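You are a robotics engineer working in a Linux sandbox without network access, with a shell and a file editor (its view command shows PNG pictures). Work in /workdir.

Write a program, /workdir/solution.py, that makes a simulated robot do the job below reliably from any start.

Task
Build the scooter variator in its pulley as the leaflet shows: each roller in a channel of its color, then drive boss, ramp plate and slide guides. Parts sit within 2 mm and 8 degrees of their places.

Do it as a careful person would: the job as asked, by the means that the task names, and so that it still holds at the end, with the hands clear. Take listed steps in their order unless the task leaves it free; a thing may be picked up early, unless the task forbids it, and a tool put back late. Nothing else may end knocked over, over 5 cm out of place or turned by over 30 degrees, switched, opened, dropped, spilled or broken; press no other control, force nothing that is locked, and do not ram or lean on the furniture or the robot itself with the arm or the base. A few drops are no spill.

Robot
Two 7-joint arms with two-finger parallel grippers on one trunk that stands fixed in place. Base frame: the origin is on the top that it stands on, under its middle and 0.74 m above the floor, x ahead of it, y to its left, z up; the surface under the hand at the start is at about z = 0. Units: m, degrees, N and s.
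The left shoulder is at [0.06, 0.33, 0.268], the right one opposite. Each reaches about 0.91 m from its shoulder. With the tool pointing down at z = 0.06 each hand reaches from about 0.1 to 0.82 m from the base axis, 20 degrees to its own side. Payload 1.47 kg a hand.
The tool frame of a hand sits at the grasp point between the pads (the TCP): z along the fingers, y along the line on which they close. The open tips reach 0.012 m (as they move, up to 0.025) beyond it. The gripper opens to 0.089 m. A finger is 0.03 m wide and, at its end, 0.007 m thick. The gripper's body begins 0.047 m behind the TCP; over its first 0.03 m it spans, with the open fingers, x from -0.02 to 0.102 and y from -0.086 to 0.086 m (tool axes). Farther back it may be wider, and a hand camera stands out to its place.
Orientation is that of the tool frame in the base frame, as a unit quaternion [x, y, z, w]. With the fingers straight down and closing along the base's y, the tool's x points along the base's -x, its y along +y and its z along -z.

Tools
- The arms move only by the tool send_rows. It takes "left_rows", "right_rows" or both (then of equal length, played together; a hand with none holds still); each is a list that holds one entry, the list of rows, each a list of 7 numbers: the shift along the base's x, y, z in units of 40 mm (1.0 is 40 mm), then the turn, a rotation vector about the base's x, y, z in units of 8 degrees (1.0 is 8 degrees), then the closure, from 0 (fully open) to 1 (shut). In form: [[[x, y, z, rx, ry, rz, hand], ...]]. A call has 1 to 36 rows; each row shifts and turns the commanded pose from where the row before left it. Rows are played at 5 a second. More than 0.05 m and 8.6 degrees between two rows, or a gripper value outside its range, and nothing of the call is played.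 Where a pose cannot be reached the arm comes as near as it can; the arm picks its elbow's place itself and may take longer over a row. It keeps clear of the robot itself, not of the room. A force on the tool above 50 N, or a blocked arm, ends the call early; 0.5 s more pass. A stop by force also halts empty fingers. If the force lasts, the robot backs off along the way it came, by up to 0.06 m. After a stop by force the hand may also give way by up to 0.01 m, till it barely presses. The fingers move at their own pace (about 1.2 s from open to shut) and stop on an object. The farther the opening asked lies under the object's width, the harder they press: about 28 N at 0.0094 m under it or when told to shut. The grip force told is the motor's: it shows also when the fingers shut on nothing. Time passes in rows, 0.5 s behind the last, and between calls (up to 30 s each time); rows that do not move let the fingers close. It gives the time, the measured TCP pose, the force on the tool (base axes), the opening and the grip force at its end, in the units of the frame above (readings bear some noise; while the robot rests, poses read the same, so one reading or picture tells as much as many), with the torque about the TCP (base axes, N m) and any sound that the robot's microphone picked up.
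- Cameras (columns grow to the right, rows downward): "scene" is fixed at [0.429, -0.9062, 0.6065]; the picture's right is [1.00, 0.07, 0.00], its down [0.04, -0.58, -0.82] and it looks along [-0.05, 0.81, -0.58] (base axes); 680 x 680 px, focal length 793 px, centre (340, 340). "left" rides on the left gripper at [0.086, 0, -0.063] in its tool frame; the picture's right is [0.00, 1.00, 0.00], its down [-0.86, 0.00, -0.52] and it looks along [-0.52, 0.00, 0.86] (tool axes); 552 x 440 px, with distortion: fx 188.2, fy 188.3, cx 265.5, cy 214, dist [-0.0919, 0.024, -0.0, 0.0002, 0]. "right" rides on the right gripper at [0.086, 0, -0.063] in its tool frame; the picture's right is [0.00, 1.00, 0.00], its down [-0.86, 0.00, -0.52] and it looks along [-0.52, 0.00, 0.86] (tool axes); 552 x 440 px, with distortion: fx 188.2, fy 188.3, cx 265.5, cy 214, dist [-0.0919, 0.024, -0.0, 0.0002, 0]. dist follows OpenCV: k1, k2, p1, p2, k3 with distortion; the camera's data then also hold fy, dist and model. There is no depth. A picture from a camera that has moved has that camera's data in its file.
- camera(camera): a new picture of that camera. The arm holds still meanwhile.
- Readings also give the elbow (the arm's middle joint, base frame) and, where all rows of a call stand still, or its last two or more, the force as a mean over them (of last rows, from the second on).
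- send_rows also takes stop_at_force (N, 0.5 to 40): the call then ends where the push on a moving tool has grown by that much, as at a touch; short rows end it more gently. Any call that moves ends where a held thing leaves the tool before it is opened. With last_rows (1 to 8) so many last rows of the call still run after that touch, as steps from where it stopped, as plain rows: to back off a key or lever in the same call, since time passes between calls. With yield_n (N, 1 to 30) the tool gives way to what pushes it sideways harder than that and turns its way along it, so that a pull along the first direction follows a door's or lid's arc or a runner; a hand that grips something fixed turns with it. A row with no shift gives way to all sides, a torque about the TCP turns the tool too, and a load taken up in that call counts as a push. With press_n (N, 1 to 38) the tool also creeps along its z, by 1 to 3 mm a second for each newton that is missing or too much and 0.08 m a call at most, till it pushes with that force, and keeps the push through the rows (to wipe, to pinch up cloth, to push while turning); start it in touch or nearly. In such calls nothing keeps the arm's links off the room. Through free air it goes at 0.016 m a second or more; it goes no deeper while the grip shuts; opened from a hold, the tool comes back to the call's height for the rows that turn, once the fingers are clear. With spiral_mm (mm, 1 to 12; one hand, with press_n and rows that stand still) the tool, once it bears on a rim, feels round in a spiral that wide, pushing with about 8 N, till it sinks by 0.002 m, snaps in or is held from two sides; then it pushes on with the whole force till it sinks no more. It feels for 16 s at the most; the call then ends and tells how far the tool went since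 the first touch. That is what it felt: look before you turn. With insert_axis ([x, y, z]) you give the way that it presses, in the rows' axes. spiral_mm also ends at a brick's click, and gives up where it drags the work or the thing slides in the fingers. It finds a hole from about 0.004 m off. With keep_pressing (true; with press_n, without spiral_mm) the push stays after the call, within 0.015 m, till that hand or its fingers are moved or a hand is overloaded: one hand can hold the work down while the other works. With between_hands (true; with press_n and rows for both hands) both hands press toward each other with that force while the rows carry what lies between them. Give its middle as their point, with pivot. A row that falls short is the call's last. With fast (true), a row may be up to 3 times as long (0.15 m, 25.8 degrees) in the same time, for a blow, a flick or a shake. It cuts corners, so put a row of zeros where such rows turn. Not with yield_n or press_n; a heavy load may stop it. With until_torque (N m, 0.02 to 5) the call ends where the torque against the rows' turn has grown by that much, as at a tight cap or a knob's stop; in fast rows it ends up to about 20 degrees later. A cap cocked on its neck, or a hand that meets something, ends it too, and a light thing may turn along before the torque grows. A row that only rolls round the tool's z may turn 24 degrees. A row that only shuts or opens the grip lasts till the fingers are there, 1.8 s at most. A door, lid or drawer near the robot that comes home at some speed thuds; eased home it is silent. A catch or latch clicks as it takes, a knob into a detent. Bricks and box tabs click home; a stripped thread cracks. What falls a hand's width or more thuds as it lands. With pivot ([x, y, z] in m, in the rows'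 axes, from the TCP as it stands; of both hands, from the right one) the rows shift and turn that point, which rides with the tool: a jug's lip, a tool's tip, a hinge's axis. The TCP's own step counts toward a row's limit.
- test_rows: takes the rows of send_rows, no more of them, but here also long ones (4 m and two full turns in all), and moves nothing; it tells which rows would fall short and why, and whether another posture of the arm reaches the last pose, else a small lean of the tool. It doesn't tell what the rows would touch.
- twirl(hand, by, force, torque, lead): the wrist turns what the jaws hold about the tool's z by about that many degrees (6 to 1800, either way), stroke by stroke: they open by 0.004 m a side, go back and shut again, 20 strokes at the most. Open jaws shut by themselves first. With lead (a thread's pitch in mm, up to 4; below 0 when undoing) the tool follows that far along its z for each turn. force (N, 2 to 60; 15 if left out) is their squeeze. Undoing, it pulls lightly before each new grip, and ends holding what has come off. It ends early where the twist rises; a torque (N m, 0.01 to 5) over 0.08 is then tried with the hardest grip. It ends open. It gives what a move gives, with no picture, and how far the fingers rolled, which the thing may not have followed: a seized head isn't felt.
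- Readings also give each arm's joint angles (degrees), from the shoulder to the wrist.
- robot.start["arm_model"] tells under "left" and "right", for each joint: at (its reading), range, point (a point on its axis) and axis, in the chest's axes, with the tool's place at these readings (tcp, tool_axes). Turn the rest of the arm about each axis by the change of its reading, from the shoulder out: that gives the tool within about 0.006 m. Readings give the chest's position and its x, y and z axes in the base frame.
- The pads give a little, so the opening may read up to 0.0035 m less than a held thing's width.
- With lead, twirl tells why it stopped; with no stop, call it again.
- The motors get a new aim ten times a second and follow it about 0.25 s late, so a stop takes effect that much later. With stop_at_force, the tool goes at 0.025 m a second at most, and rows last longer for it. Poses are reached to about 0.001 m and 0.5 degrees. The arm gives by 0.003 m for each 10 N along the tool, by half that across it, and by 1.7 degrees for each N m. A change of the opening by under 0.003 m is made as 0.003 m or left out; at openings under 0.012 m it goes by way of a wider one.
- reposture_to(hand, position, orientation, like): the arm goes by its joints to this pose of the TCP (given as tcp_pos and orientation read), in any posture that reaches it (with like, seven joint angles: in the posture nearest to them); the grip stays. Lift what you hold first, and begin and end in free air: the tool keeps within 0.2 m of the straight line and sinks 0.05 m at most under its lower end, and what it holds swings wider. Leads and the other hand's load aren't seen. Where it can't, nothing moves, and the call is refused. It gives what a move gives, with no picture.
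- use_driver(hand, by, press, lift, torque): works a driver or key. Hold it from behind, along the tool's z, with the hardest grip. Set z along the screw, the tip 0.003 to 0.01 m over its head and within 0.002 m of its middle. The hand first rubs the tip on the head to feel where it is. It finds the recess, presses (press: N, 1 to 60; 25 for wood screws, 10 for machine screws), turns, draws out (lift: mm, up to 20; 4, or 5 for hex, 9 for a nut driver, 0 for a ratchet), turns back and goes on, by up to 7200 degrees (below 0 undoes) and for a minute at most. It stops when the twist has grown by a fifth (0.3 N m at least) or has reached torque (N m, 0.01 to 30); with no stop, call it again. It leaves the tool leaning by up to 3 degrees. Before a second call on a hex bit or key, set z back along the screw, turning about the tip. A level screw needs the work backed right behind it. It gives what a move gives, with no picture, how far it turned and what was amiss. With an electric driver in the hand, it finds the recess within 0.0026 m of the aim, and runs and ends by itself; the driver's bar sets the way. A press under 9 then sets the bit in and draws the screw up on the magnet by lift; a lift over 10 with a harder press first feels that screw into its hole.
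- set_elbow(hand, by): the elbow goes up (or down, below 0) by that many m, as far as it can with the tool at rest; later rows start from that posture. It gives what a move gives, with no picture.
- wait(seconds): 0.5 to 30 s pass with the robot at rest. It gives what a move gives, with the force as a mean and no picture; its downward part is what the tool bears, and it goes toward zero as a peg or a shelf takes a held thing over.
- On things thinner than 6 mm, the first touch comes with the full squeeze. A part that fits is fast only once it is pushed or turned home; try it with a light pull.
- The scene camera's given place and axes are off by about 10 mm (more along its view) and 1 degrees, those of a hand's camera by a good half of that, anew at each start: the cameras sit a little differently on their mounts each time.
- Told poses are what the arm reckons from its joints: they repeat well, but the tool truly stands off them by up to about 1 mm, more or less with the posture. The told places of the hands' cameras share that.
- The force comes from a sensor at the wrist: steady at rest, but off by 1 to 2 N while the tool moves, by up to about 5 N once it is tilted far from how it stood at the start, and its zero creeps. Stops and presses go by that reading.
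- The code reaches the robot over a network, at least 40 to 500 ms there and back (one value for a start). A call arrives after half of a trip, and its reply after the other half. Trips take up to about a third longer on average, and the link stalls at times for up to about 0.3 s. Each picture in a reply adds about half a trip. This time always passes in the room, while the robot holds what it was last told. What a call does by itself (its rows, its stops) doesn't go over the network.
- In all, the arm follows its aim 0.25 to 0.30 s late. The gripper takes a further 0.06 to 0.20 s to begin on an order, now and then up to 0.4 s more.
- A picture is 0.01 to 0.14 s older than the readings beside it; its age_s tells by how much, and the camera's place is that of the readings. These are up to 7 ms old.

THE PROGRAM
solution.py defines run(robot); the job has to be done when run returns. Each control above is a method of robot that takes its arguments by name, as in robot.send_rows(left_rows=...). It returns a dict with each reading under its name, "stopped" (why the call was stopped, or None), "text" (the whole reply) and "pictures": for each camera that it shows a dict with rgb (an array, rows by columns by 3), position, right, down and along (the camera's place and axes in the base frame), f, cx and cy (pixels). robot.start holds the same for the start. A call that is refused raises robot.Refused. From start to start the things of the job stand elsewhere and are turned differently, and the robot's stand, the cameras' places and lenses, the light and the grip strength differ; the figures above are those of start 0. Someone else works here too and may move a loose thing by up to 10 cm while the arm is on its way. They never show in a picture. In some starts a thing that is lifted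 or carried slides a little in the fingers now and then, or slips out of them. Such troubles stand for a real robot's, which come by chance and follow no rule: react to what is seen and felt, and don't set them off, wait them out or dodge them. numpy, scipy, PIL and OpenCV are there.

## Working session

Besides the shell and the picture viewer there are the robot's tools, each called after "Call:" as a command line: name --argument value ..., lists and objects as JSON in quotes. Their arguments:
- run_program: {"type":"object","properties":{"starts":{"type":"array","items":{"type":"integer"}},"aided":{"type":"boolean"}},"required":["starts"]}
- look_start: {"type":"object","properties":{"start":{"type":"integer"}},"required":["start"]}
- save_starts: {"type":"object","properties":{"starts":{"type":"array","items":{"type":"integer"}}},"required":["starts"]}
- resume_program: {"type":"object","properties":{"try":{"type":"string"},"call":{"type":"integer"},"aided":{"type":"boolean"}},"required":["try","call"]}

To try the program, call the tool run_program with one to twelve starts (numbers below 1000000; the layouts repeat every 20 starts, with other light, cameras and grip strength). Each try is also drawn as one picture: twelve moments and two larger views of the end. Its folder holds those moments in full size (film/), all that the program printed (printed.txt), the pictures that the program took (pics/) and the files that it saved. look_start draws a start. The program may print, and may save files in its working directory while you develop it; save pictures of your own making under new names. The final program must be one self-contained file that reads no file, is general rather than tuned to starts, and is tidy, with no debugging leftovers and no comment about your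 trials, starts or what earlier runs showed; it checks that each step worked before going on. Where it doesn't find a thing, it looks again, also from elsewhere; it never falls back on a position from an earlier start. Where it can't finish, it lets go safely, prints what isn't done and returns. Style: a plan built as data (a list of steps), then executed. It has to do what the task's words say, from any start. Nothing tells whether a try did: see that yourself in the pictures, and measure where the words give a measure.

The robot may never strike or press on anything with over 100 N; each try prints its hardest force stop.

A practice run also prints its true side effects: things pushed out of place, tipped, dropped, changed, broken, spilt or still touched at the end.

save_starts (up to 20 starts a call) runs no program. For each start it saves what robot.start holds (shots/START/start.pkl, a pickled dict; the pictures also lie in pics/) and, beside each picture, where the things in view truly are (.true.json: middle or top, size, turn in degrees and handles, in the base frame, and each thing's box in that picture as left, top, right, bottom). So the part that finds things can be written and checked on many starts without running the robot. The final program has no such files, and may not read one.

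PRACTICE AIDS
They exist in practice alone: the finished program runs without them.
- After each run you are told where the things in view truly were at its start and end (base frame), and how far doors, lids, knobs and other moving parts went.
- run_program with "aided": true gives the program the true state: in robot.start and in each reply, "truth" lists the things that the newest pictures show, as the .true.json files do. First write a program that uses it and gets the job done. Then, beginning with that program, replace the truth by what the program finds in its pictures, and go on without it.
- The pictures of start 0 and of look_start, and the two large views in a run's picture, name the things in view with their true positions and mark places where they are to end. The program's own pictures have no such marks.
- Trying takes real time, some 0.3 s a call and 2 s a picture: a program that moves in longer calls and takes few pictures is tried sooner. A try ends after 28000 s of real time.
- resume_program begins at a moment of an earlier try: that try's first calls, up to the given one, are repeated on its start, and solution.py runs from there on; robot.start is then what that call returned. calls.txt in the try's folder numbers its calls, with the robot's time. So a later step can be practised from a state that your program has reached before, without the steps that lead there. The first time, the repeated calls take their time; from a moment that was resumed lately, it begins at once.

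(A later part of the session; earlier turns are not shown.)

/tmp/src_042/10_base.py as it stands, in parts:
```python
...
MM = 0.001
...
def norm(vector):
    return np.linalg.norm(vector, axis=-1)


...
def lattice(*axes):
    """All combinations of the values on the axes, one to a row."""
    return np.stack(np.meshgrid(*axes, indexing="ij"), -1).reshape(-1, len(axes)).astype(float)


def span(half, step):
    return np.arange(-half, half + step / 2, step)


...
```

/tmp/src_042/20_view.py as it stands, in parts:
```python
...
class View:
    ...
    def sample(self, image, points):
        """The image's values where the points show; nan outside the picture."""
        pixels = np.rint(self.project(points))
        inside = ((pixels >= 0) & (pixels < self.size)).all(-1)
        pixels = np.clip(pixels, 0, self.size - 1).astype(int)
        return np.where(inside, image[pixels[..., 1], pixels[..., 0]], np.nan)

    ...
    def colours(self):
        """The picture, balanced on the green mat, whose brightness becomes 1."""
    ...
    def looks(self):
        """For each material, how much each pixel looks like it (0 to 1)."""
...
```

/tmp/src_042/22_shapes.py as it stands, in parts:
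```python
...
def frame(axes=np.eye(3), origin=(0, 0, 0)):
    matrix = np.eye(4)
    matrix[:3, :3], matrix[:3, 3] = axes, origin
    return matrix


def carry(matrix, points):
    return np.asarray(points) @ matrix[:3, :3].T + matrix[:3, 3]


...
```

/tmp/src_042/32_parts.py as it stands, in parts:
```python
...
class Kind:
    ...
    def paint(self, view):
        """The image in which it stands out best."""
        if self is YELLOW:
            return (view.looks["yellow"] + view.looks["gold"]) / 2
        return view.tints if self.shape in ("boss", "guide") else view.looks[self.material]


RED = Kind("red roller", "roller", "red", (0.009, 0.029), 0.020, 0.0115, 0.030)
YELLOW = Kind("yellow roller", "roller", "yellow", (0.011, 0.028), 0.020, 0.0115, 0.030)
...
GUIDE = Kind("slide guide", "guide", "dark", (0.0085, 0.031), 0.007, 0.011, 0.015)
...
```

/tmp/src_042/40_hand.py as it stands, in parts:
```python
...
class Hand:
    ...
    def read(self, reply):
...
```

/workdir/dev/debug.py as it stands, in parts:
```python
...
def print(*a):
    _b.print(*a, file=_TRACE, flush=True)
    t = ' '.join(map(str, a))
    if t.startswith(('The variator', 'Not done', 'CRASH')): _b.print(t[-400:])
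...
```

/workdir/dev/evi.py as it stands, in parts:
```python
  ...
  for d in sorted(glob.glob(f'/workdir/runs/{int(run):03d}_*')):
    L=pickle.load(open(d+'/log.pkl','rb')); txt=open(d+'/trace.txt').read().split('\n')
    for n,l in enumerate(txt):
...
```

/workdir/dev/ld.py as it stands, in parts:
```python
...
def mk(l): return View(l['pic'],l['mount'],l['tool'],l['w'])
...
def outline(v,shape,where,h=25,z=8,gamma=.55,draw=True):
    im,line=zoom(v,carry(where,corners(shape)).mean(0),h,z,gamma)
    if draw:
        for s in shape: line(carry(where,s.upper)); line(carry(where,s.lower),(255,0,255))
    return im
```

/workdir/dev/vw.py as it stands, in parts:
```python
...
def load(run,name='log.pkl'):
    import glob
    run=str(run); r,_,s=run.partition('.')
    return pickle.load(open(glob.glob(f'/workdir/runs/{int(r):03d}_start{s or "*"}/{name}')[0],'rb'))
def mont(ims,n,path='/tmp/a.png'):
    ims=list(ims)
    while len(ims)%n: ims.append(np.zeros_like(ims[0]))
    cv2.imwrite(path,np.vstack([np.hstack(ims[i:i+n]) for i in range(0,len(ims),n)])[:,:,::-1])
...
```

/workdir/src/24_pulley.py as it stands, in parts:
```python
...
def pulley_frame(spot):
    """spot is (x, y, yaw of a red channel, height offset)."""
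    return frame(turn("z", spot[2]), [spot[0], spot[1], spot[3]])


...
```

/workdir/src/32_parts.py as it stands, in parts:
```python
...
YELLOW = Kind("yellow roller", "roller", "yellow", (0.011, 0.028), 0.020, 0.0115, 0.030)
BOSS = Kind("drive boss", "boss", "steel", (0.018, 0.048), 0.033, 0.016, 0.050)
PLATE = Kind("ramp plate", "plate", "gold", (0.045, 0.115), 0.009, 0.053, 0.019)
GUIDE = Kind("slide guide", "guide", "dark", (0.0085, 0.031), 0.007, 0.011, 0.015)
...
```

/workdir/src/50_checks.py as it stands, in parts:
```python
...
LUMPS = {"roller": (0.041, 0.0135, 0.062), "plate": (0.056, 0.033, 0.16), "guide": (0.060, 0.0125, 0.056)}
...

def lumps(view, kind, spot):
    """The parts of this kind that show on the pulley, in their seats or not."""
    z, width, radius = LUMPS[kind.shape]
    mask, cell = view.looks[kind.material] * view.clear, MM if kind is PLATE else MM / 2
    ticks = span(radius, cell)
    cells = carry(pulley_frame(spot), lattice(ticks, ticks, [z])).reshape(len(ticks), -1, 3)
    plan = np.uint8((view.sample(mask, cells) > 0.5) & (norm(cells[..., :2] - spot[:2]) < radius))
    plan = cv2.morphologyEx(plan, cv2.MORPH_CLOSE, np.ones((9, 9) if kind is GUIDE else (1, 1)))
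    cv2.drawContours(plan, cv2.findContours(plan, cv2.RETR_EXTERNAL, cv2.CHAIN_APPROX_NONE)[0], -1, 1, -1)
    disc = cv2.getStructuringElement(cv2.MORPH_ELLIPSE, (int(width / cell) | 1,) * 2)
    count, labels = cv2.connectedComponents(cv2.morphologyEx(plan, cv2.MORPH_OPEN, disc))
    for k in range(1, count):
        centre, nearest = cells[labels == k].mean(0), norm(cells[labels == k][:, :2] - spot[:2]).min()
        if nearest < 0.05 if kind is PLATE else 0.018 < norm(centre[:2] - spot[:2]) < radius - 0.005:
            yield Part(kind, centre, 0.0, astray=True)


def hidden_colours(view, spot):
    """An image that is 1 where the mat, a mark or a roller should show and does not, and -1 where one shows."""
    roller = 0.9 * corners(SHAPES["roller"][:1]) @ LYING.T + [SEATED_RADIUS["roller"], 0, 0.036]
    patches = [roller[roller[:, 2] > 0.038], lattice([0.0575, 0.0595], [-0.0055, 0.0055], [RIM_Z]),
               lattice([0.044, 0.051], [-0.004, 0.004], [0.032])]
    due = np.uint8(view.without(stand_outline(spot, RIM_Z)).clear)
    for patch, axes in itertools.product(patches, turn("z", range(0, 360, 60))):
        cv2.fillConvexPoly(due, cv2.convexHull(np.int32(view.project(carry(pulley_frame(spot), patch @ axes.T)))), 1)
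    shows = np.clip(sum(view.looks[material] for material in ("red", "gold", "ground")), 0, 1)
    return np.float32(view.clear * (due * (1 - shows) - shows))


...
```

```bash
cd /workdir; echo 45; awk '/state at call 60,/,/state at call 3/' runs/045_start45/trace.txt | grep -v "hovers\|hypoth\|tilted" | cut -c1-200 | tail -45; echo 46; awk '/state at call 766/,0' runs/045_start46/trace.txt | grep -v "hovers" | cut -c1-260 | head -50
```

```text
45
red roller at 240 degrees: the left hand finds no way
red roller at 240 degrees
    [state at call 153, cpu 27]
    choices [(-7.8, [0.06, -0.24], 'left', False)]
red roller at 240 degrees: the left hand finds no way
red roller at 240 degrees
    [state at call 153, cpu 27]
    choices [(-10.3, [0.06, -0.24], 'left', False)]
red roller at 240 degrees: the left hand finds no way
red roller at 240 degrees
    [state at call 153, cpu 27]
    choices []
    [pic 28 search]
    [pic 29 search]
    [pic 30 search]
    [pic 31 search]
    [pic 32 search]
    [pic 33 search]
    [pic 34 search]
    [pic 35 search]
    [pic 36 search]
    [pic 37 search]
    [pic 38 search]
    [pic 39 search]
    choices [(-13.5, [0.06, -0.24], 'left', False)]
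red roller at 240 degrees: the left hand finds no way
red roller at 240 degrees
    [state at call 238, cpu 28]
    choices []
    [pic 40 search]
    [pic 41 search]
    [pic 42 search]
    [pic 43 search]
    [pic 44 search]
    [pic 45 search]
    [pic 46 search]
    [pic 47 search]
    [pic 48 search]
    [pic 49 search]
    [pic 50 search]
    [pic 51 search]
    choices [(-16.0, [0.06, -0.24], 'left', False)]
red roller at 240 degrees: the left hand finds no way
red roller at 240 degrees
    [state at call 329, cpu 30]
46
    [state at call 766, cpu 115]
    choices [(-1.0, [0.01, 0.09], 'left', False), (-1.5, [0.01, 0.09], 'right', False)]
    [pic 126 examine]
    [pic 127 examine]
    hypotheses [(0, 0.145), (0, 0.142), (0, 0.251), (1, 0.119), (1, 0.122), (1, 0.207), (1, 0.258), (1, 0.204), (1, 0.26), (8, 0.259), (7, 0.225)]
    tilted 1.6 0.115
    examined [11.3 92.5  4.9] 0.2 [11.5 92.4 14.5] -7.5 up [ 0.  0. -1.] 0.119
    choices [(-8.6, [0.01, 0.09], 'left', False), (-9.1, [0.01, 0.09], 'right', False)]
    [pic 128 pick]
    again [-0.5  0.4 -7. ] 0.081 grasp [-188.   50.] 0.017 0.031
    gripped 0.0168 [ 0.  -0.1 -0.3] [ 0.3 -0.4 -0.1]
    [unreach] left [  0.196  -0.061   0.029 210.    -30.   ] 6 left hand would fall short: row 1, 2, 3, 4, 5, 6 (row 1: the arm would meet the robot's body; short by 0.064 m and 13.0 degrees; another posture of the arm reaches the last pose)
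    [unreach] left [  0.166  -0.091   0.029 210.    -30.   ] 6 left hand would fall short: row 1, 2, 3, 4, 5, 6 (row 1: the arm would meet the robot's body; short by 0.064 m and 14.0 degrees; another posture of the arm reaches the last pose)
    [unreach] left [  0.226  -0.061   0.029 210.    -30.   ] 6 left hand would fall short: row 1, 2, 3, 4, 5, 6 (row 1: the arm would meet the robot's body; short by 0.067 m and 14.0 degrees; another posture of the arm reaches the last pose)
    [unreach] left [  0.196  -0.091   0.029 210.    -30.   ] 6 left hand would fall short: row 1, 2, 3, 4, 5, 6 (row 1: the arm would meet the robot's body; short by 0.068 m and 14.0 degrees; another posture of the arm reaches the last pose)
    [unreach] left [  0.138  -0.1     0.029 180.    -30.   ] 6 left hand would fall short: row 1, 2, 3, 4, 5, 6 (row 1: the arm would meet the robot's body; short by 0.06 m and 11.0 degrees; another posture of the arm reaches the last pose)
    [unreach] left [  0.226  -0.091   0.029 210.    -30.   ] 6 left hand would fall short: row 1, 2, 3, 4, 5, 6 (row 1: the arm would meet the robot's body; short by 0.072 m and 14.0 degrees; another posture of the arm reaches the last pose)
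    [unreach] left [  0.256  -0.061   0.029 210.    -30.   ] 6 left hand would fall short: row 1, 2, 3, 4, 5, 6 (row 1: the arm would meet the robot's body; short by 0.071 m and 14.0 degrees; another posture of the arm reaches the last pose)
    [unreach] left [  0.194  -0.032   0.029 210.    -24.   ] 6 left hand would fall short: row 1, 2, 3, 4, 5, 6 (row 1: the arm would meet the robot's body; short by 0.057 m and 11.0 degrees; another posture of the arm reaches the last pose)
    [unreach] left [  0.226  -0.121   0.029 210.    -30.   ] 6 left hand would fall short: row 1, 2, 3, 4, 5, 6 (row 1: the arm would meet the robot's body; short by 0.076 m and 14.0 degrees; another posture of the arm reaches the last pose)
    [unreach] left [  0.286  -0.061   0.029 210.    -30.   ] 6 left hand would fall short: row 1, 2, 3, 4, 5, 6 (row 1: the arm would meet the robot's body; short by 0.076 m and 14.0 degrees; another posture of the arm reaches the last pose)
    [unreach] left [  0.224  -0.032   0.029 210.    -24.   ] 6 left hand would fall short: row 1, 2, 3, 4, 5, 6 (row 1: the arm would meet the robot's body; short by 0.061 m and 12.0 degrees; another posture of the arm reaches the last pose)
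    [unreach] left [  0.286  -0.031   0.029 210.    -30.   ] 6 left hand would fall short: row 1, 2, 3, 4, 5, 6 (row 1: the arm would meet the robot's body; short by 0.072 m and 14.0 degrees; another posture of the arm reaches the last pose)
    [unreach] left [  0.196  -0.121   0.029 210.    -30.   ] 6 left hand would fall short: row 1, 2, 3, 4, 5, 6 (row 1: the arm would meet the robot's body; short by 0.072 m and 14.0 degrees; another posture of the arm reaches the last pose)
    [unreach] left [  0.256  -0.031   0.029 210.    -30.   ] 6 left hand would fall short: row 1, 2, 3, 4, 5, 6 (row 1: the arm would meet the robot's body; short by 0.067 m and 13.0 degrees; another posture of the arm reaches the last pose)
    [unreach] left [  0.166  -0.109   0.029 150.    -30.   ] 6 left hand would fall short: row 1, 2, 3, 4, 5, 6 (row 1: the arm would meet the robot's body; short by 0.062 m and 11.0 degrees; another posture of the arm reaches the last pose)
slide guide at 150 degrees: the left hand finds no way
    [unreach] left [  0.196  -0.061   0.029 210.    -30.   ] 6 left hand would fall short: row 1, 2, 3, 4, 5, 6 (row 1: the arm would meet the robot's body; short by 0.062 m and 13.0 degrees; another posture of the arm reaches the last pose)
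    [unreach] left [  0.166  -0.091   0.029 210.    -30.   ] 6 left hand would fall short: row 1, 2, 3, 4, 5, 6 (row 1: the arm would meet the robot's body; short by 0.064 m and 14.0 degrees; another posture of the arm reaches the last pose)
    [unreach] left [  0.226  -0.061   0.029 210.    -30.   ] 6 left hand would fall short: row 1, 2, 3, 4, 5, 6 (row 1: the arm would meet the robot's body; short by 0.067 m and 14.0 degrees; another posture of the arm reaches the last pose)
    [unreach] left [  0.196  -0.091   0.029 210.    -30.   ] 6 left hand would fall short: row 1, 2, 3, 4, 5, 6 (row 1: the arm would meet the robot's body; short by 0.067 m and 14.0 degrees; another posture of the arm reaches the last pose)
    [unreach] left [  0.138  -0.1     0.029 180.    -30.   ] 6 left hand would fall short: row 1, 2, 3, 4, 5, 6 (row 1: the arm would meet the robot's body; short by 0.061 m and 11.0 degrees; another posture of the arm reaches the last pose)
    [unreach] left [  0.226  -0.091   0.029 210.    -30.   ] 6 left hand would fall short: row 1, 2, 3, 4, 5, 6 (row 1: the arm would meet the robot's body; short by 0.072 m and 14.0 degrees; another posture of the arm reaches the last pose)
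    [unreach] left [  0.256  -0.061   0.029 210.    -30.   ] 6 left hand would fall short: row 1, 2, 3, 4, 5, 6 (row 1: the arm would meet the robot's body; short by 0.071 m and 14.0 degrees; another posture of the arm reaches the last pose)
    [unreach] left [  0.194  -0.032   0.029 210.    -24.   ] 6 left hand would fall short: row 1, 2, 3, 4, 5, 6 (row 1: the arm would meet the robot's body; short by 0.057 m and 11.0 degrees; another posture of the arm reaches the last pose)
    [unreach] left [  0.226  -0.121   0.029 210.    -30.   ] 6 left hand would fall short: row 1, 2, 3, 4, 5, 6 (row 1: the arm would meet the robot's body; short by 0.076 m and 14.0 degrees; another posture of the arm reaches the last pose)
    [unreach] left [  0.286  -0.061   0.029 210.    -30.   ] 6 left hand would fall short: row 1, 2, 3, 4, 5, 6 (row 1: the arm would meet the robot's body; short by 0.076 m and 14.0 degrees; another posture of the arm reaches the last pose)
    [unreach] left [  0.224  -0.032   0.029 210.    -24.   ] 6 left hand would fall short: row 1, 2, 3, 4, 5, 6 (row 1: the arm would meet the robot's body; short by 0.062 m and 12.0 degrees; another posture of the arm reaches the last pose)
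    [unreach] left [  0.286  -0.031   0.029 210.    -30.   ] 6 left hand would fall short: row 1, 2, 3, 4, 5, 6 (row 1: the arm would meet the robot's body; short by 0.071 m and 14.0 degrees; another posture of the arm reaches the last pose)
    [unreach] left [  0.196  -0.121   0.029 210.    -30.   ] 6 left hand would fall short: row 1, 2, 3, 4, 5, 6 (row 1: the arm would meet the robot's body; short by 0.072 m and 14.0 degrees; another posture of the arm reaches the last pose)
    [unreach] left [  0.256  -0.031   0.029 210.    -30.   ] 6 left hand would fall short: row 1, 2, 3, 4, 5, 6 (row 1: the arm would meet the robot's body; short by 0.067 m and 13.0 degrees; another posture of the arm reaches the last pose)
    [unreach] left [  0.166  -0.109   0.029 150.    -30.   ] 6 left hand would fall short: row 1, 2, 3, 4, 5, 6 (row 1: the arm would meet the robot's body; short by 0.063 m and 11.0 degrees; another posture of the arm reaches the last pose)
    [pic 129 free_hand]
    [unreach] left [  0.154   0.081   0.11  200.      0.   ] 5 left hand would fall short: row 1, 2, 3, 4, 5 (row 1: the arm would meet the robot's body; short by 0.037 m and 8.0 degrees; another posture of the arm reaches the last pose)
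    [unreach] left [  0.164   0.064   0.11  220.      0.   ] 5 left hand would fall short: row 1, 2, 3, 4, 5 (row 1: the arm would meet the robot's body; short by 0.042 m and 12.0 degrees; another posture of the arm reaches the last pose)
    [unreach] left [  0.151   0.1     0.11  180.      0.   ] 5 left hand would fall short: row 1, 2, 3 (row 1: the arm would meet the robot's body; short by 0.036 m and 4.0 degrees; another posture of the arm reaches the last pose)
    [unreach] left [  0.154   0.118   0.11  160.      0.   ] 5 left hand would fall short: row 1, 2 (row 1: the arm would meet the robot's body; short by 0.034 m and 0.0 degrees; another posture of the arm reaches the last pose)
    [unreach] left [  0.164   0.135   0.11  140.      0.   ] 5 left hand would fall short: row 1 (row 1: the arm would meet the robot's body; short by 0.032 m and 3.0 degrees; another posture of the arm reaches the last pose)
    [pic 130 review] plate r0.0 z55 tilt0 yaw0; guide r45.7 z56 tilt0 yaw1;
    pulley [-0.14 -0.42 -0.01  0.17] 57.0
```

```bash
cd /workdir; awk '/pic 130 review/,0' runs/045_start46/trace.txt | grep -v "hovers" | cut -c1-230 | awk '!/unreach/ || ++n%6==1' | head -50; grep -n "pic .* review\|pic .*seat" runs/045_start44/trace.txt | head -20
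```

```text
    [pic 130 review] plate r0.0 z55 tilt0 yaw0; guide r45.7 z56 tilt0 yaw1;
    pulley [-0.14 -0.42 -0.01  0.17] 57.0
    [pic 131 guide_sits]
    [pic 132 guide_sits]
    guide 30 [0.4 0. ] [0.8]
slide guide at 270 degrees
    [state at call 845, cpu 120]
    choices [(-0.9, [0.01, 0.09], 'left', False), (-1.5, [0.01, 0.09], 'right', False)]
    [pic 133 examine]
    [pic 134 examine]
    hypotheses [(0, 0.14), (0, 0.138), (0, 0.178), (1, 0.115), (1, 0.113), (1, 0.209), (1, 0.271), (1, 0.205), (5, 0.233), (8, 0.248), (8, 0.26)]
    tilted 2.0 0.11
    examined [11.3 90.8  6. ] 0.2 [11.3 91.  14.4] -6.6 up [ 0.  0. -1.] 0.113
    choices [(-8.6, [0.01, 0.09], 'left', False), (-9.3, [0.01, 0.09], 'right', False)]
    [pic 135 pick]
    again [-0.4  0.3 -6.2] 0.096 grasp [-187.   50.] 0.017 0.031
    gripped 0.0168 [-0.2 -0.3  0.3] [ 0.1 -0.4 -0.2]
    [unreach] left [  0.196  -0.061   0.029 210.    -30.   ] 6 left hand would fall short: row 1, 2, 3, 4, 5, 6 (row 1: the arm would meet the robot's body; short by 0.066 m and 14.0 degrees; another posture of the arm reaches the
    [unreach] left [  0.256  -0.061   0.029 210.    -30.   ] 6 left hand would fall short: row 1, 2, 3, 4, 5, 6 (row 1: the arm would meet the robot's body; short by 0.075 m and 14.0 degrees; another posture of the arm reaches the
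    [unreach] left [  0.256  -0.031   0.029 210.    -30.   ] 6 left hand would fall short: row 1, 2, 3, 4, 5, 6 (row 1: the arm would meet the robot's body; short by 0.071 m and 14.0 degrees; another posture of the arm reaches the
slide guide at 270 degrees: the left hand finds no way
    [unreach] left [  0.196  -0.091   0.029 210.    -30.   ] 6 left hand would fall short: row 1, 2, 3, 4, 5, 6 (row 1: the arm would meet the robot's body; short by 0.071 m and 14.0 degrees; another posture of the arm reaches the
    [unreach] left [  0.196  -0.121   0.029 210.    -30.   ] 6 left hand would fall short: row 1, 2, 3, 4, 5, 6 (row 1: the arm would meet the robot's body; short by 0.075 m and 14.0 degrees; another posture of the arm reaches the
    [pic 136 free_hand]
    [unreach] left [  0.154   0.08    0.11  200.      0.   ] 5 left hand would fall short: row 1, 2, 3, 4, 5 (row 1: the arm would meet the robot's body; short by 0.041 m and 8.0 degrees; another posture of the arm reaches the las
    [unreach] left [ 0.215  0.153  0.11  80.     0.   ] 5 left hand would fall short: row 1 (row 1: the arm would meet the robot's body; short by 0.04 m and 12.0 degrees; another posture of the arm reaches the last pose)
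    [unreach] left [  0.151   0.099   0.17  180.      0.   ] 5 left hand would fall short: row 1, 2, 3 (row 1: the arm would meet the robot's body; short by 0.038 m and 4.0 degrees; another posture of the arm reaches the last pose
    [unreach] left [  0.154   0.118   0.11  160.      0.   ] 5 left hand would fall short: row 1, 2, 3, 4, 5 (row 1: the arm would meet the robot's body; short by 0.038 m and 0.0 degrees; another posture of the arm reaches the las
    [unreach] left [  0.196   0.045   0.11  260.      0.   ] 5 left hand would fall short: row 1, 2, 3, 4, 5 (row 1: the arm would meet the robot's body; short by 0.051 m and 21.0 degrees; another posture of the arm reaches the la
    [unreach] left [ -0.14    0.676   0.36  345.      0.   ] 11 left hand would fall short: row 1, 2, 3 (row 1: the arm would meet the robot's body; short by 0.097 m and 18.0 degrees; another posture of the arm reaches the last po
    [unreach] left [ -0.065   0.547   0.458 255.     -0.   ] 11 left hand would fall short: row 1, 2, 3 (row 1: the arm would meet the robot's body; short by 0.093 m and 8.0 degrees; another posture of the arm reaches the last pos
    [unreach] left [  0.164   0.716   0.36  210.     -0.   ] 9 left hand would fall short: row 1, 2, 3, 4 (row 1: the arm would meet the robot's body; short by 0.098 m and 9.0 degrees; another posture of the arm reaches the last p
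Giving up: the work cannot be checked
Not done: slide guide at 150 degrees, slide guide at 270 degrees
[calls 952]
24:    [pic 10 _dropping_seat]
29:    [pic 12 review]
55:    [pic 18 seat_straight] held [ 0.7 -1.  -0.5] tilt 91
61:    [pic 19 seat_straight] held [ 0.2 -0.  -1.8] tilt 76
67:    [pic 20 seat_straight] held [-0.3 -0.8 -4.1] tilt 88 SLID
76:    [pic 22 review]
92:    [pic 26 seat_straight] held [ 1.9 -1.9 -0. ] tilt 89 SLID
95:    [pic 27 review]
118:    [pic 36 _dropping_seat]
124:    [pic 38 review]
128:    [pic 39 review]
144:    [pic 43 review]
149:    [pic 44 review]
164:    [pic 47 review]
180:    [pic 51 seat_straight] held [ 0.6  0.1 -0. ] tilt 90
186:    [pic 52 seat_straight] held [ 0.3  0.3 -0.2] tilt 90
192:    [pic 53 seat_straight] held [1.4 0.1 0.1] tilt 90
201:    [pic 55 review]
217:    [pic 59 seat_straight] held [ 0.9 -0.3 -0.1] tilt 90
223:    [pic 60 seat_straight] held [-0.3  0.2 -0.7] tilt 90
```

```bash
cd /workdir; cat dev/vw.py; cat > /tmp/t.py <<'E'
exec(open('/workdir/dev/ld.py').read())
ims=[]
L=load('45.43')
for i in (31,32):
    v=mk(L[i]); w=frame(origin=(0.335,-0.129,0.0075)); ims.append(outline(v,RED.solids,w,40,4,draw=True))
    v2=mk(L[i]); v2.picture=dict(v2.picture,rgb=np.dstack([np.uint8(RED.paint(v)*255)]*3)); ims.append(outline(v2,RED.solids,w,40,4,gamma=1))
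L=load('45.40')
for i in (53,58):
    v=mk(L[i]); w=frame(origin=(0.59,-0.251,0.018)); ims.append(outline(v,RED.solids,w,80,2,draw=False))
    v2=mk(L[i]); v2.picture=dict(v2.picture,rgb=np.dstack([np.uint8(v.looks[k]*255) for k in ('yellow','gold','yellow')])); ims.append(outline(v2,RED.solids,w,80,2,gamma=1,draw=False))
L=load('45.44')
for i in [i for i,l in enumerate(L) if l['tag']=='review'][:2]:
    v=mk(L[i]); w=frame(origin=(*L[i]['pulley'][:2],0.04)); ims.append(outline(v,RED.solids,w,80,2,draw=False))
    v2=mk(L[i]); v2.picture=dict(v2.picture,rgb=np.dstack([np.uint8(v.looks[k]*255) for k in ('red','gold','yellow')])); ims.append(outline(v2,RED.solids,w,80,2,gamma=1,draw=False))
mont(ims,4)
E
python3 /tmp/t.py
```

```text
import pickle,sys,cv2,numpy as np
def load(run,name='log.pkl'):
    import glob
    run=str(run); r,_,s=run.partition('.')
    return pickle.load(open(glob.glob(f'/workdir/runs/{int(r):03d}_start{s or "*"}/{name}')[0],'rb'))
def mont(ims,n,path='/tmp/a.png'):
    ims=list(ims)
    while len(ims)%n: ims.append(np.zeros_like(ims[0]))
    cv2.imwrite(path,np.vstack([np.hstack(ims[i:i+n]) for i in range(0,len(ims),n)])[:,:,::-1])
def crop(im,cx,cy,h,z,gamma=1):
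    c=cv2.getRectSubPix(im,(2*h,2*h),(cx,cy))
    c=cv2.resize(c,None,fx=z,fy=z,interpolation=cv2.INTER_CUBIC)
    return (255*(c/255.)**gamma).astype(np.uint8)
```

View /tmp/a.png

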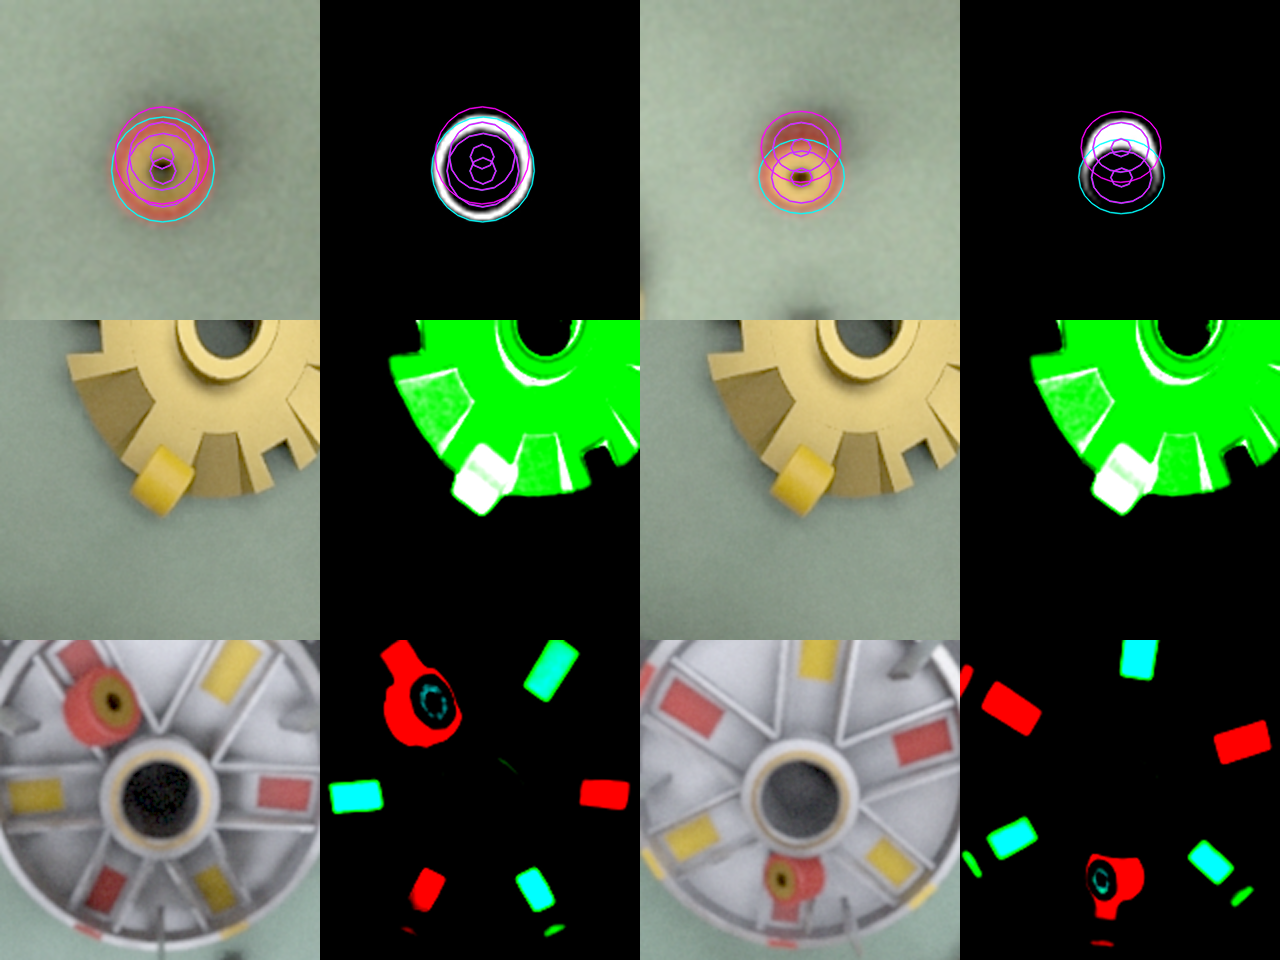

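```bash
cd /workdir; cat > /tmp/t.py <<'E'
exec(open('/workdir/dev/ld.py').read())
L=load('45.44'); ims=[]
for i in [i for i,l in enumerate(L) if l['tag']=='review'][:12]:
    v=mk(L[i]); spot=L[i+1]['pulley'] if i+1<len(L) else L[i]['pulley']
    kind=RED; z,width,radius=LUMPS['roller']; cell=MM/2; ticks=span(radius,cell)
    cells = carry(pulley_frame(spot), lattice(ticks, ticks, [z])).reshape(len(ticks), -1, 3)
    m=np.nan_to_num(v.sample(v.looks['red']*v.clear,cells))
    r=v.colours[...,0]/v.colours[...,1].clip(.02)
    ims.append(np.dstack([np.uint8((m>0.5)*255),np.uint8((m>0.15)*255),np.uint8(np.nan_to_num(v.sample(r,cells))>1.3)*255]))
    print(i,[(carry(np.linalg.inv(pulley_frame(spot)),p.position)*1000).round() for p in lumps(v,RED,spot)])
mont(ims,4)
E
python3 /tmp/t.py
```

```text
12 []
22 []
27 [array([-16.,  28.,  41.])]
38 [array([-15.,  27.,  41.]), array([ 15., -25.,  41.])]
39 [array([-15.,  27.,  41.]), array([ 15., -26.,  41.])]
43 [array([-15.,  27.,  41.]), array([ 14., -24.,  41.]), array([30.,  2., 41.])]
44 [array([-15.,  27.,  41.]), array([ 14., -25.,  41.])]
47 [array([-15.,  27.,  41.])]
55 [array([-15.,  27.,  41.])]
63 [array([-16.,  27.,  41.])]
71 [array([-16.,  27.,  41.])]
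76 [array([-16., -27.,  41.]), array([-15.,  27.,  41.])]
```

View /tmp/a.png

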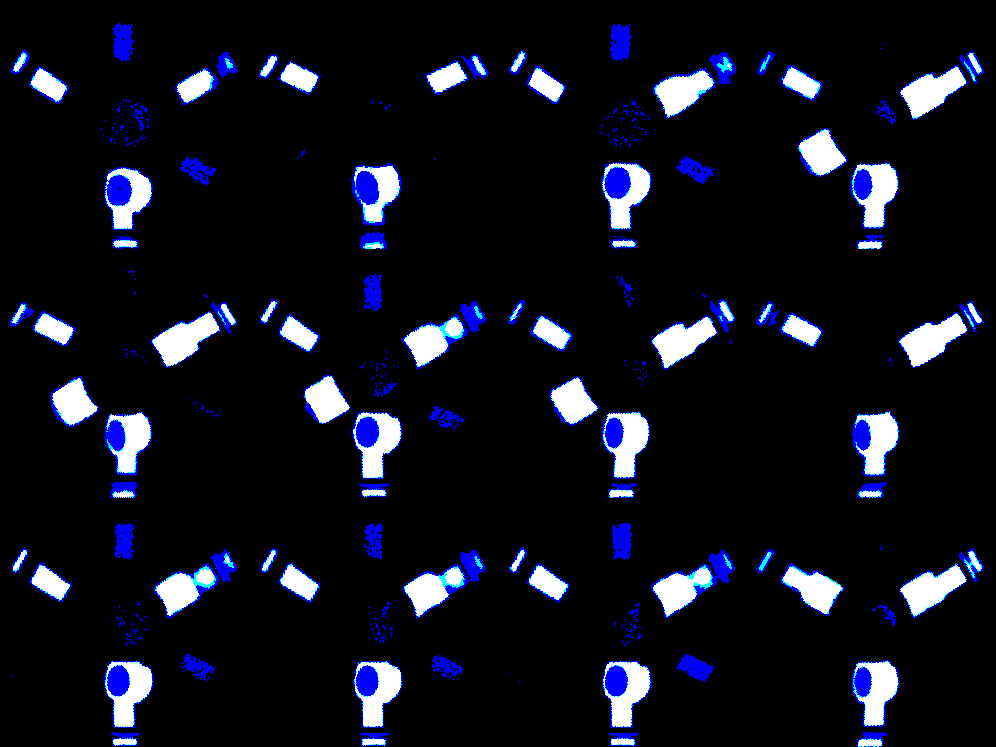

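```bash
cd /workdir; cat > /tmp/t.py <<'E'
exec(open('/workdir/dev/ld.py').read())
import inspect
src=open('/workdir/src/50_checks.py').read(); src=src[src.index('def lumps'):src.index('def hidden_colours')]
variants={}
for name,k,th in (('old',1,.5),('c9',9,.5),('c13',13,.5),('c9_3',9,.3),('c13_3',13,.3)):
    g=dict(globals()); exec(src.replace('(9, 9) if kind is GUIDE else (1, 1)',f'({k},{k})').replace('> 0.5)',f'> {th})'),g); variants[name]=g['lumps']
stat={n:Counter() for n in variants}
for d in sorted(glob.glob('/workdir/runs/04[0135]_*')):
    L=pickle.load(open(d+'/log.pkl','rb'))
    for i,l in enumerate(L[:-1]):
        if l['tag']!='review' or l['done']>6 or not l['truth']: continue
        v=mk(l); spot=L[i+1]['pulley']
        if any(t['name'] in('ramp plate','drive boss') and norm(np.subtract(t['centre'][:2],spot[:2]))<0.09 for t in l['truth']): continue
        for kind in (RED,YELLOW):
            T=[np.array(t['centre']) for t in l['truth'] if t['name']==kind.name and norm(np.subtract(t['centre'][:2],spot[:2]))<0.06]
            for n,f in variants.items():
                P=[p.position for p in f(v,kind,spot)]
                for t in T:
                    e=min([norm((p-t)[:2]) for p in P],default=1); odd=t[2]>0.0385
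                    stat[n][('odd' if odd else 'seated','miss' if e>0.009 else 'far' if e>0.006 else 'ok')]+=1
                for p in P:
                    if min([norm((p-t)[:2]) for t in T],default=1)>0.009: stat[n]['false']+=1
for n in stat: print(n,sorted(stat[n].items(),key=str))
E
python3 /tmp/t.py
```

```text
old [(('odd', 'miss'), 11), (('odd', 'ok'), 5), (('seated', 'miss'), 22), (('seated', 'ok'), 623)]
c9 [(('odd', 'miss'), 3), (('odd', 'ok'), 13), (('seated', 'far'), 1), (('seated', 'miss'), 4), (('seated', 'ok'), 640)]
c13 [(('odd', 'miss'), 2), (('odd', 'ok'), 14), (('seated', 'miss'), 4), (('seated', 'ok'), 641)]
c9_3 [(('odd', 'miss'), 2), (('odd', 'ok'), 14), (('seated', 'miss'), 3), (('seated', 'ok'), 642)]
c13_3 [(('odd', 'miss'), 1), (('odd', 'ok'), 15), (('seated', 'miss'), 3), (('seated', 'ok'), 642)]
```

```bash
cd /workdir; python3 - <<'E'
import sys; sys.path.insert(0,'dev')
from vw import *
np.set_printoptions(suppress=True,linewidth=200)
for c,side,pose,e,m,j in load('45.46','elbow.pkl'):
    if 760<c<900 and side=='left': print(c,pose.round(3),e.round(2),j)
E
```

```text
762 [   0.153    0.112    0.11  -159.964    0.02 ] [-0.02  0.45  0.53] [ 59.3 -39.7   9.1 171.2   7.8  48.4  81.1]
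765 [  0.214   0.145   0.11  165.636  -0.071] [-0.01  0.45  0.53] [ 56.8 -38.9  -8.1 170.9  -6.4  47.6  40.4]
768 [ -0.064   0.119   0.101 159.493   0.226] [0.05 0.48 0.53] [ 97.3 -38.6  27.8 170.   23.   47.7  83.3]
769 [ -0.064   0.119   0.101 159.493   0.226] [0.11 0.45 0.54] [115.4 -35.6   6.1 170.7   4.8  44.9  96.5]
772 [  0.012   0.092   0.101 119.999  -0.099] [0.12 0.45 0.53] [111.7 -36.6 -12.4 171.  -10.2  45.5  48.8]
774 [  0.012   0.092   0.101 119.999  -0.099] [0.12 0.45 0.53] [111.7 -36.6 -12.4 171.  -10.2  45.5  48.8]
776 [  0.004   0.093   0.099 146.419  24.985] [0.08 0.48 0.53] [103.8 -38.8  21.3 175.  -17.9  41.8 100.6]
777 [ -0.003   0.094   0.099 172.247  50.034] [0.01 0.34 0.56] [ 81.5  -7.9  56.3 153.8 -33.1  69.  150.7]
778 [ -0.003   0.094   0.099 172.199  50.041] [0.01 0.34 0.56] [ 81.5  -8.   56.3 153.9 -33.1  69.  150.7]
779 [ -0.003   0.095   0.053 172.402  50.135] [0.03 0.25 0.55] [ 79.9   9.6  55.8 152.  -46.7  70.8 165.9]
781 [ -0.003   0.095   0.049 172.363  49.713] [0.03 0.24 0.55] [ 80.1  10.3  55.4 152.3 -47.8  70.1 167.4]
782 [ -0.004   0.094   0.034 172.402  50.135] [0.03 0.21 0.54] [ 82.   16.3  52.7 150.7 -51.8  71.8 171.1]
783 [ -0.003   0.095   0.03  171.897  50.219] [0.03 0.21 0.54] [ 82.6  17.2  52.2 151.  -53.2  71.7 172.6]
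784 [ -0.003   0.095   0.03  171.897  50.219] [0.03 0.21 0.54] [ 82.6  17.2  52.2 151.  -53.2  71.7 172.6]
785 [ -0.003   0.095   0.102 171.888  50.031] [0.01 0.34 0.56] [ 80.1  -9.5  58.1 154.  -31.9  68.8 149.2]
801 [ -0.003   0.095   0.102 171.888  50.031] [0.01 0.34 0.56] [ 80.1  -9.5  58.1 154.  -31.9  68.8 149.3]
817 [ -0.003   0.095   0.031 171.897  50.219] [0.04 0.21 0.54] [ 81.1  17.5  53.7 151.  -53.4  72.2 172.7]
818 [ -0.003   0.095   0.031 171.897  50.219] [0.04 0.21 0.54] [ 81.1  17.5  53.7 151.  -53.4  72.2 172.7]
819 [ -0.003   0.096   0.098 171.897  50.219] [0.01 0.34 0.56] [ 78.7  -9.1  59.6 154.4 -32.5  68.2 150.4]
820 [ -0.003   0.095   0.098 171.895  50.049] [0.01 0.34 0.56] [ 78.5  -8.8  59.5 154.1 -32.6  68.4 150.2]
821 [ -0.003   0.095   0.139 171.895  50.049] [0.01 0.4  0.55] [ 83.8 -20.3  54.8 153.8 -24.4  71.3 139. ]
822 [ -0.003   0.095   0.139 171.895  50.049] [0.01 0.4  0.55] [ 83.8 -20.2  54.8 153.8 -24.4  71.4 139. ]
824 [ -0.031   0.106   0.16  159.964   0.173] [0.09 0.5  0.51] [103.8 -45.6   8.7 165.3   6.9  59.9  86.4]
832 [  0.1     0.095   0.134 119.487  -0.074] [0.1  0.5  0.51] [ 96.9 -44.4 -17.9 168.1 -15.4  56.   32.1]
833 [  0.1     0.096   0.134 119.487  -0.173] [0.05 0.49 0.52] [ 83.8 -42.7  -3.6 168.5  -3.3  54.5  22.6]
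834 [ 0.216  0.154  0.11  80.022  0.309] [0.03 0.5  0.51] [ 73.4 -44.8 -29.8 170.9 -26.1  52.5 -32.3]
835 [ 0.215  0.154  0.11  79.861  0.147] [-0.02  0.46  0.52] [ 56.3 -40.9  -9.4 171.7  -8.1  48.8 -45.5]
838 [ 0.268  0.209  0.11  60.414  0.115] [-0.02  0.46  0.52] [ 49.6 -40.7 -23.3 170.2 -19.7  49.7 -75. ]
839 [ 0.268  0.209  0.109 60.414  0.058] [-0.05  0.42  0.53] [ 36.4 -38.5  -7.6 170.7  -6.3  47.6 -84.8]
842 [ 0.245  0.178  0.11  98.113  0.   ] [-0.06  0.41  0.53] [ 34.9 -38.9   5.5 170.8   4.7  48.1 -45.9]
843 [  0.217   0.151   0.109 135.227   0.019] [-0.08  0.4   0.52] [ 33.4 -40.5  18.6 170.8  15.6  49.3  -7.3]
844 [  0.217   0.151   0.109 135.227   0.019] [-0.05  0.43  0.53] [ 43.9 -39.1   6.  171.1   4.8  47.9   0.6]
847 [  0.076   0.135   0.105 147.118   0.045] [-0.05  0.52  0.47] [ 66.3 -56.8  25.7 177.5  24.8  59.1  34.7]
848 [  0.076   0.134   0.105 147.117  -0.142] [0.02 0.53 0.48] [ 80.4 -53.8   6.6 178.3   6.4  55.6  47.7]
849 [ -0.065   0.118   0.101 159.851   0.133] [0.05 0.48 0.53] [ 96.1 -38.3  29.4 169.7  24.1  47.5  83.1]
850 [ -0.065   0.118   0.1   159.831   0.226] [0.11 0.44 0.54] [115.7 -35.    6.2 170.6   4.7  44.4  97.2]
853 [  0.012   0.09    0.101 120.098   0.057] [0.12 0.45 0.54] [111.7 -36.2 -12.5 170.8 -10.3  45.   49. ]
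855 [  0.012   0.09    0.101 120.098   0.057] [0.12 0.45 0.54] [111.7 -36.1 -12.4 170.8 -10.3  45.   49. ]
857 [  0.004   0.092   0.1   146.534  25.099] [0.08 0.47 0.53] [103.5 -38.3  21.5 174.5 -18.   42.  100.8]
858 [ -0.003   0.092   0.098 173.481  49.632] [0.02 0.33 0.56] [ 81.1  -6.7  55.8 153.  -33.4  69.6 151.5]
859 [ -0.003   0.092   0.098 173.481  49.632] [0.02 0.33 0.56] [ 81.1  -6.8  55.7 153.  -33.4  69.5 151.5]
860 [ -0.002   0.093   0.054 173.185  50.269] [0.03 0.24 0.55] [ 80.4  10.   55.  151.5 -46.8  71.3 166.6]
862 [ -0.003   0.093   0.049 173.276  49.73 ] [0.03 0.24 0.55] [ 80.3  11.   54.6 151.4 -47.4  70.8 166.9]
863 [ -0.003   0.093   0.034 172.868  50.309] [0.03 0.21 0.54] [ 82.5  16.5  52.1 150.5 -51.9  72.1 171.6]
864 [ -0.003   0.093   0.03  172.87   49.798] [0.04 0.21 0.54] [ 82.5  17.1  51.7 150.5 -52.6  71.6 172.1]
865 [ -0.003   0.093   0.03  173.232  49.903] [0.03 0.21 0.54] [ 82.5  17.3  51.6 150.3 -52.4  71.8 172.3]
866 [ -0.004   0.093   0.102 173.124  49.733] [0.01 0.34 0.56] [ 79.8  -8.6  57.5 153.3 -32.1  69.3 149.8]
882 [ -0.004   0.093   0.102 173.124  49.733] [0.01 0.34 0.56] [ 79.8  -8.6  57.5 153.3 -32.1  69.2 149.9]
898 [ -0.003   0.093   0.03  173.135  49.916] [0.04 0.21 0.54] [ 81.3  17.6  52.8 150.4 -52.9  72.1 172.7]
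899 [ -0.003   0.093   0.03  173.135  49.916] [0.04 0.21 0.54] [ 81.3  17.6  52.8 150.4 -52.9  72.1 172.7]
```

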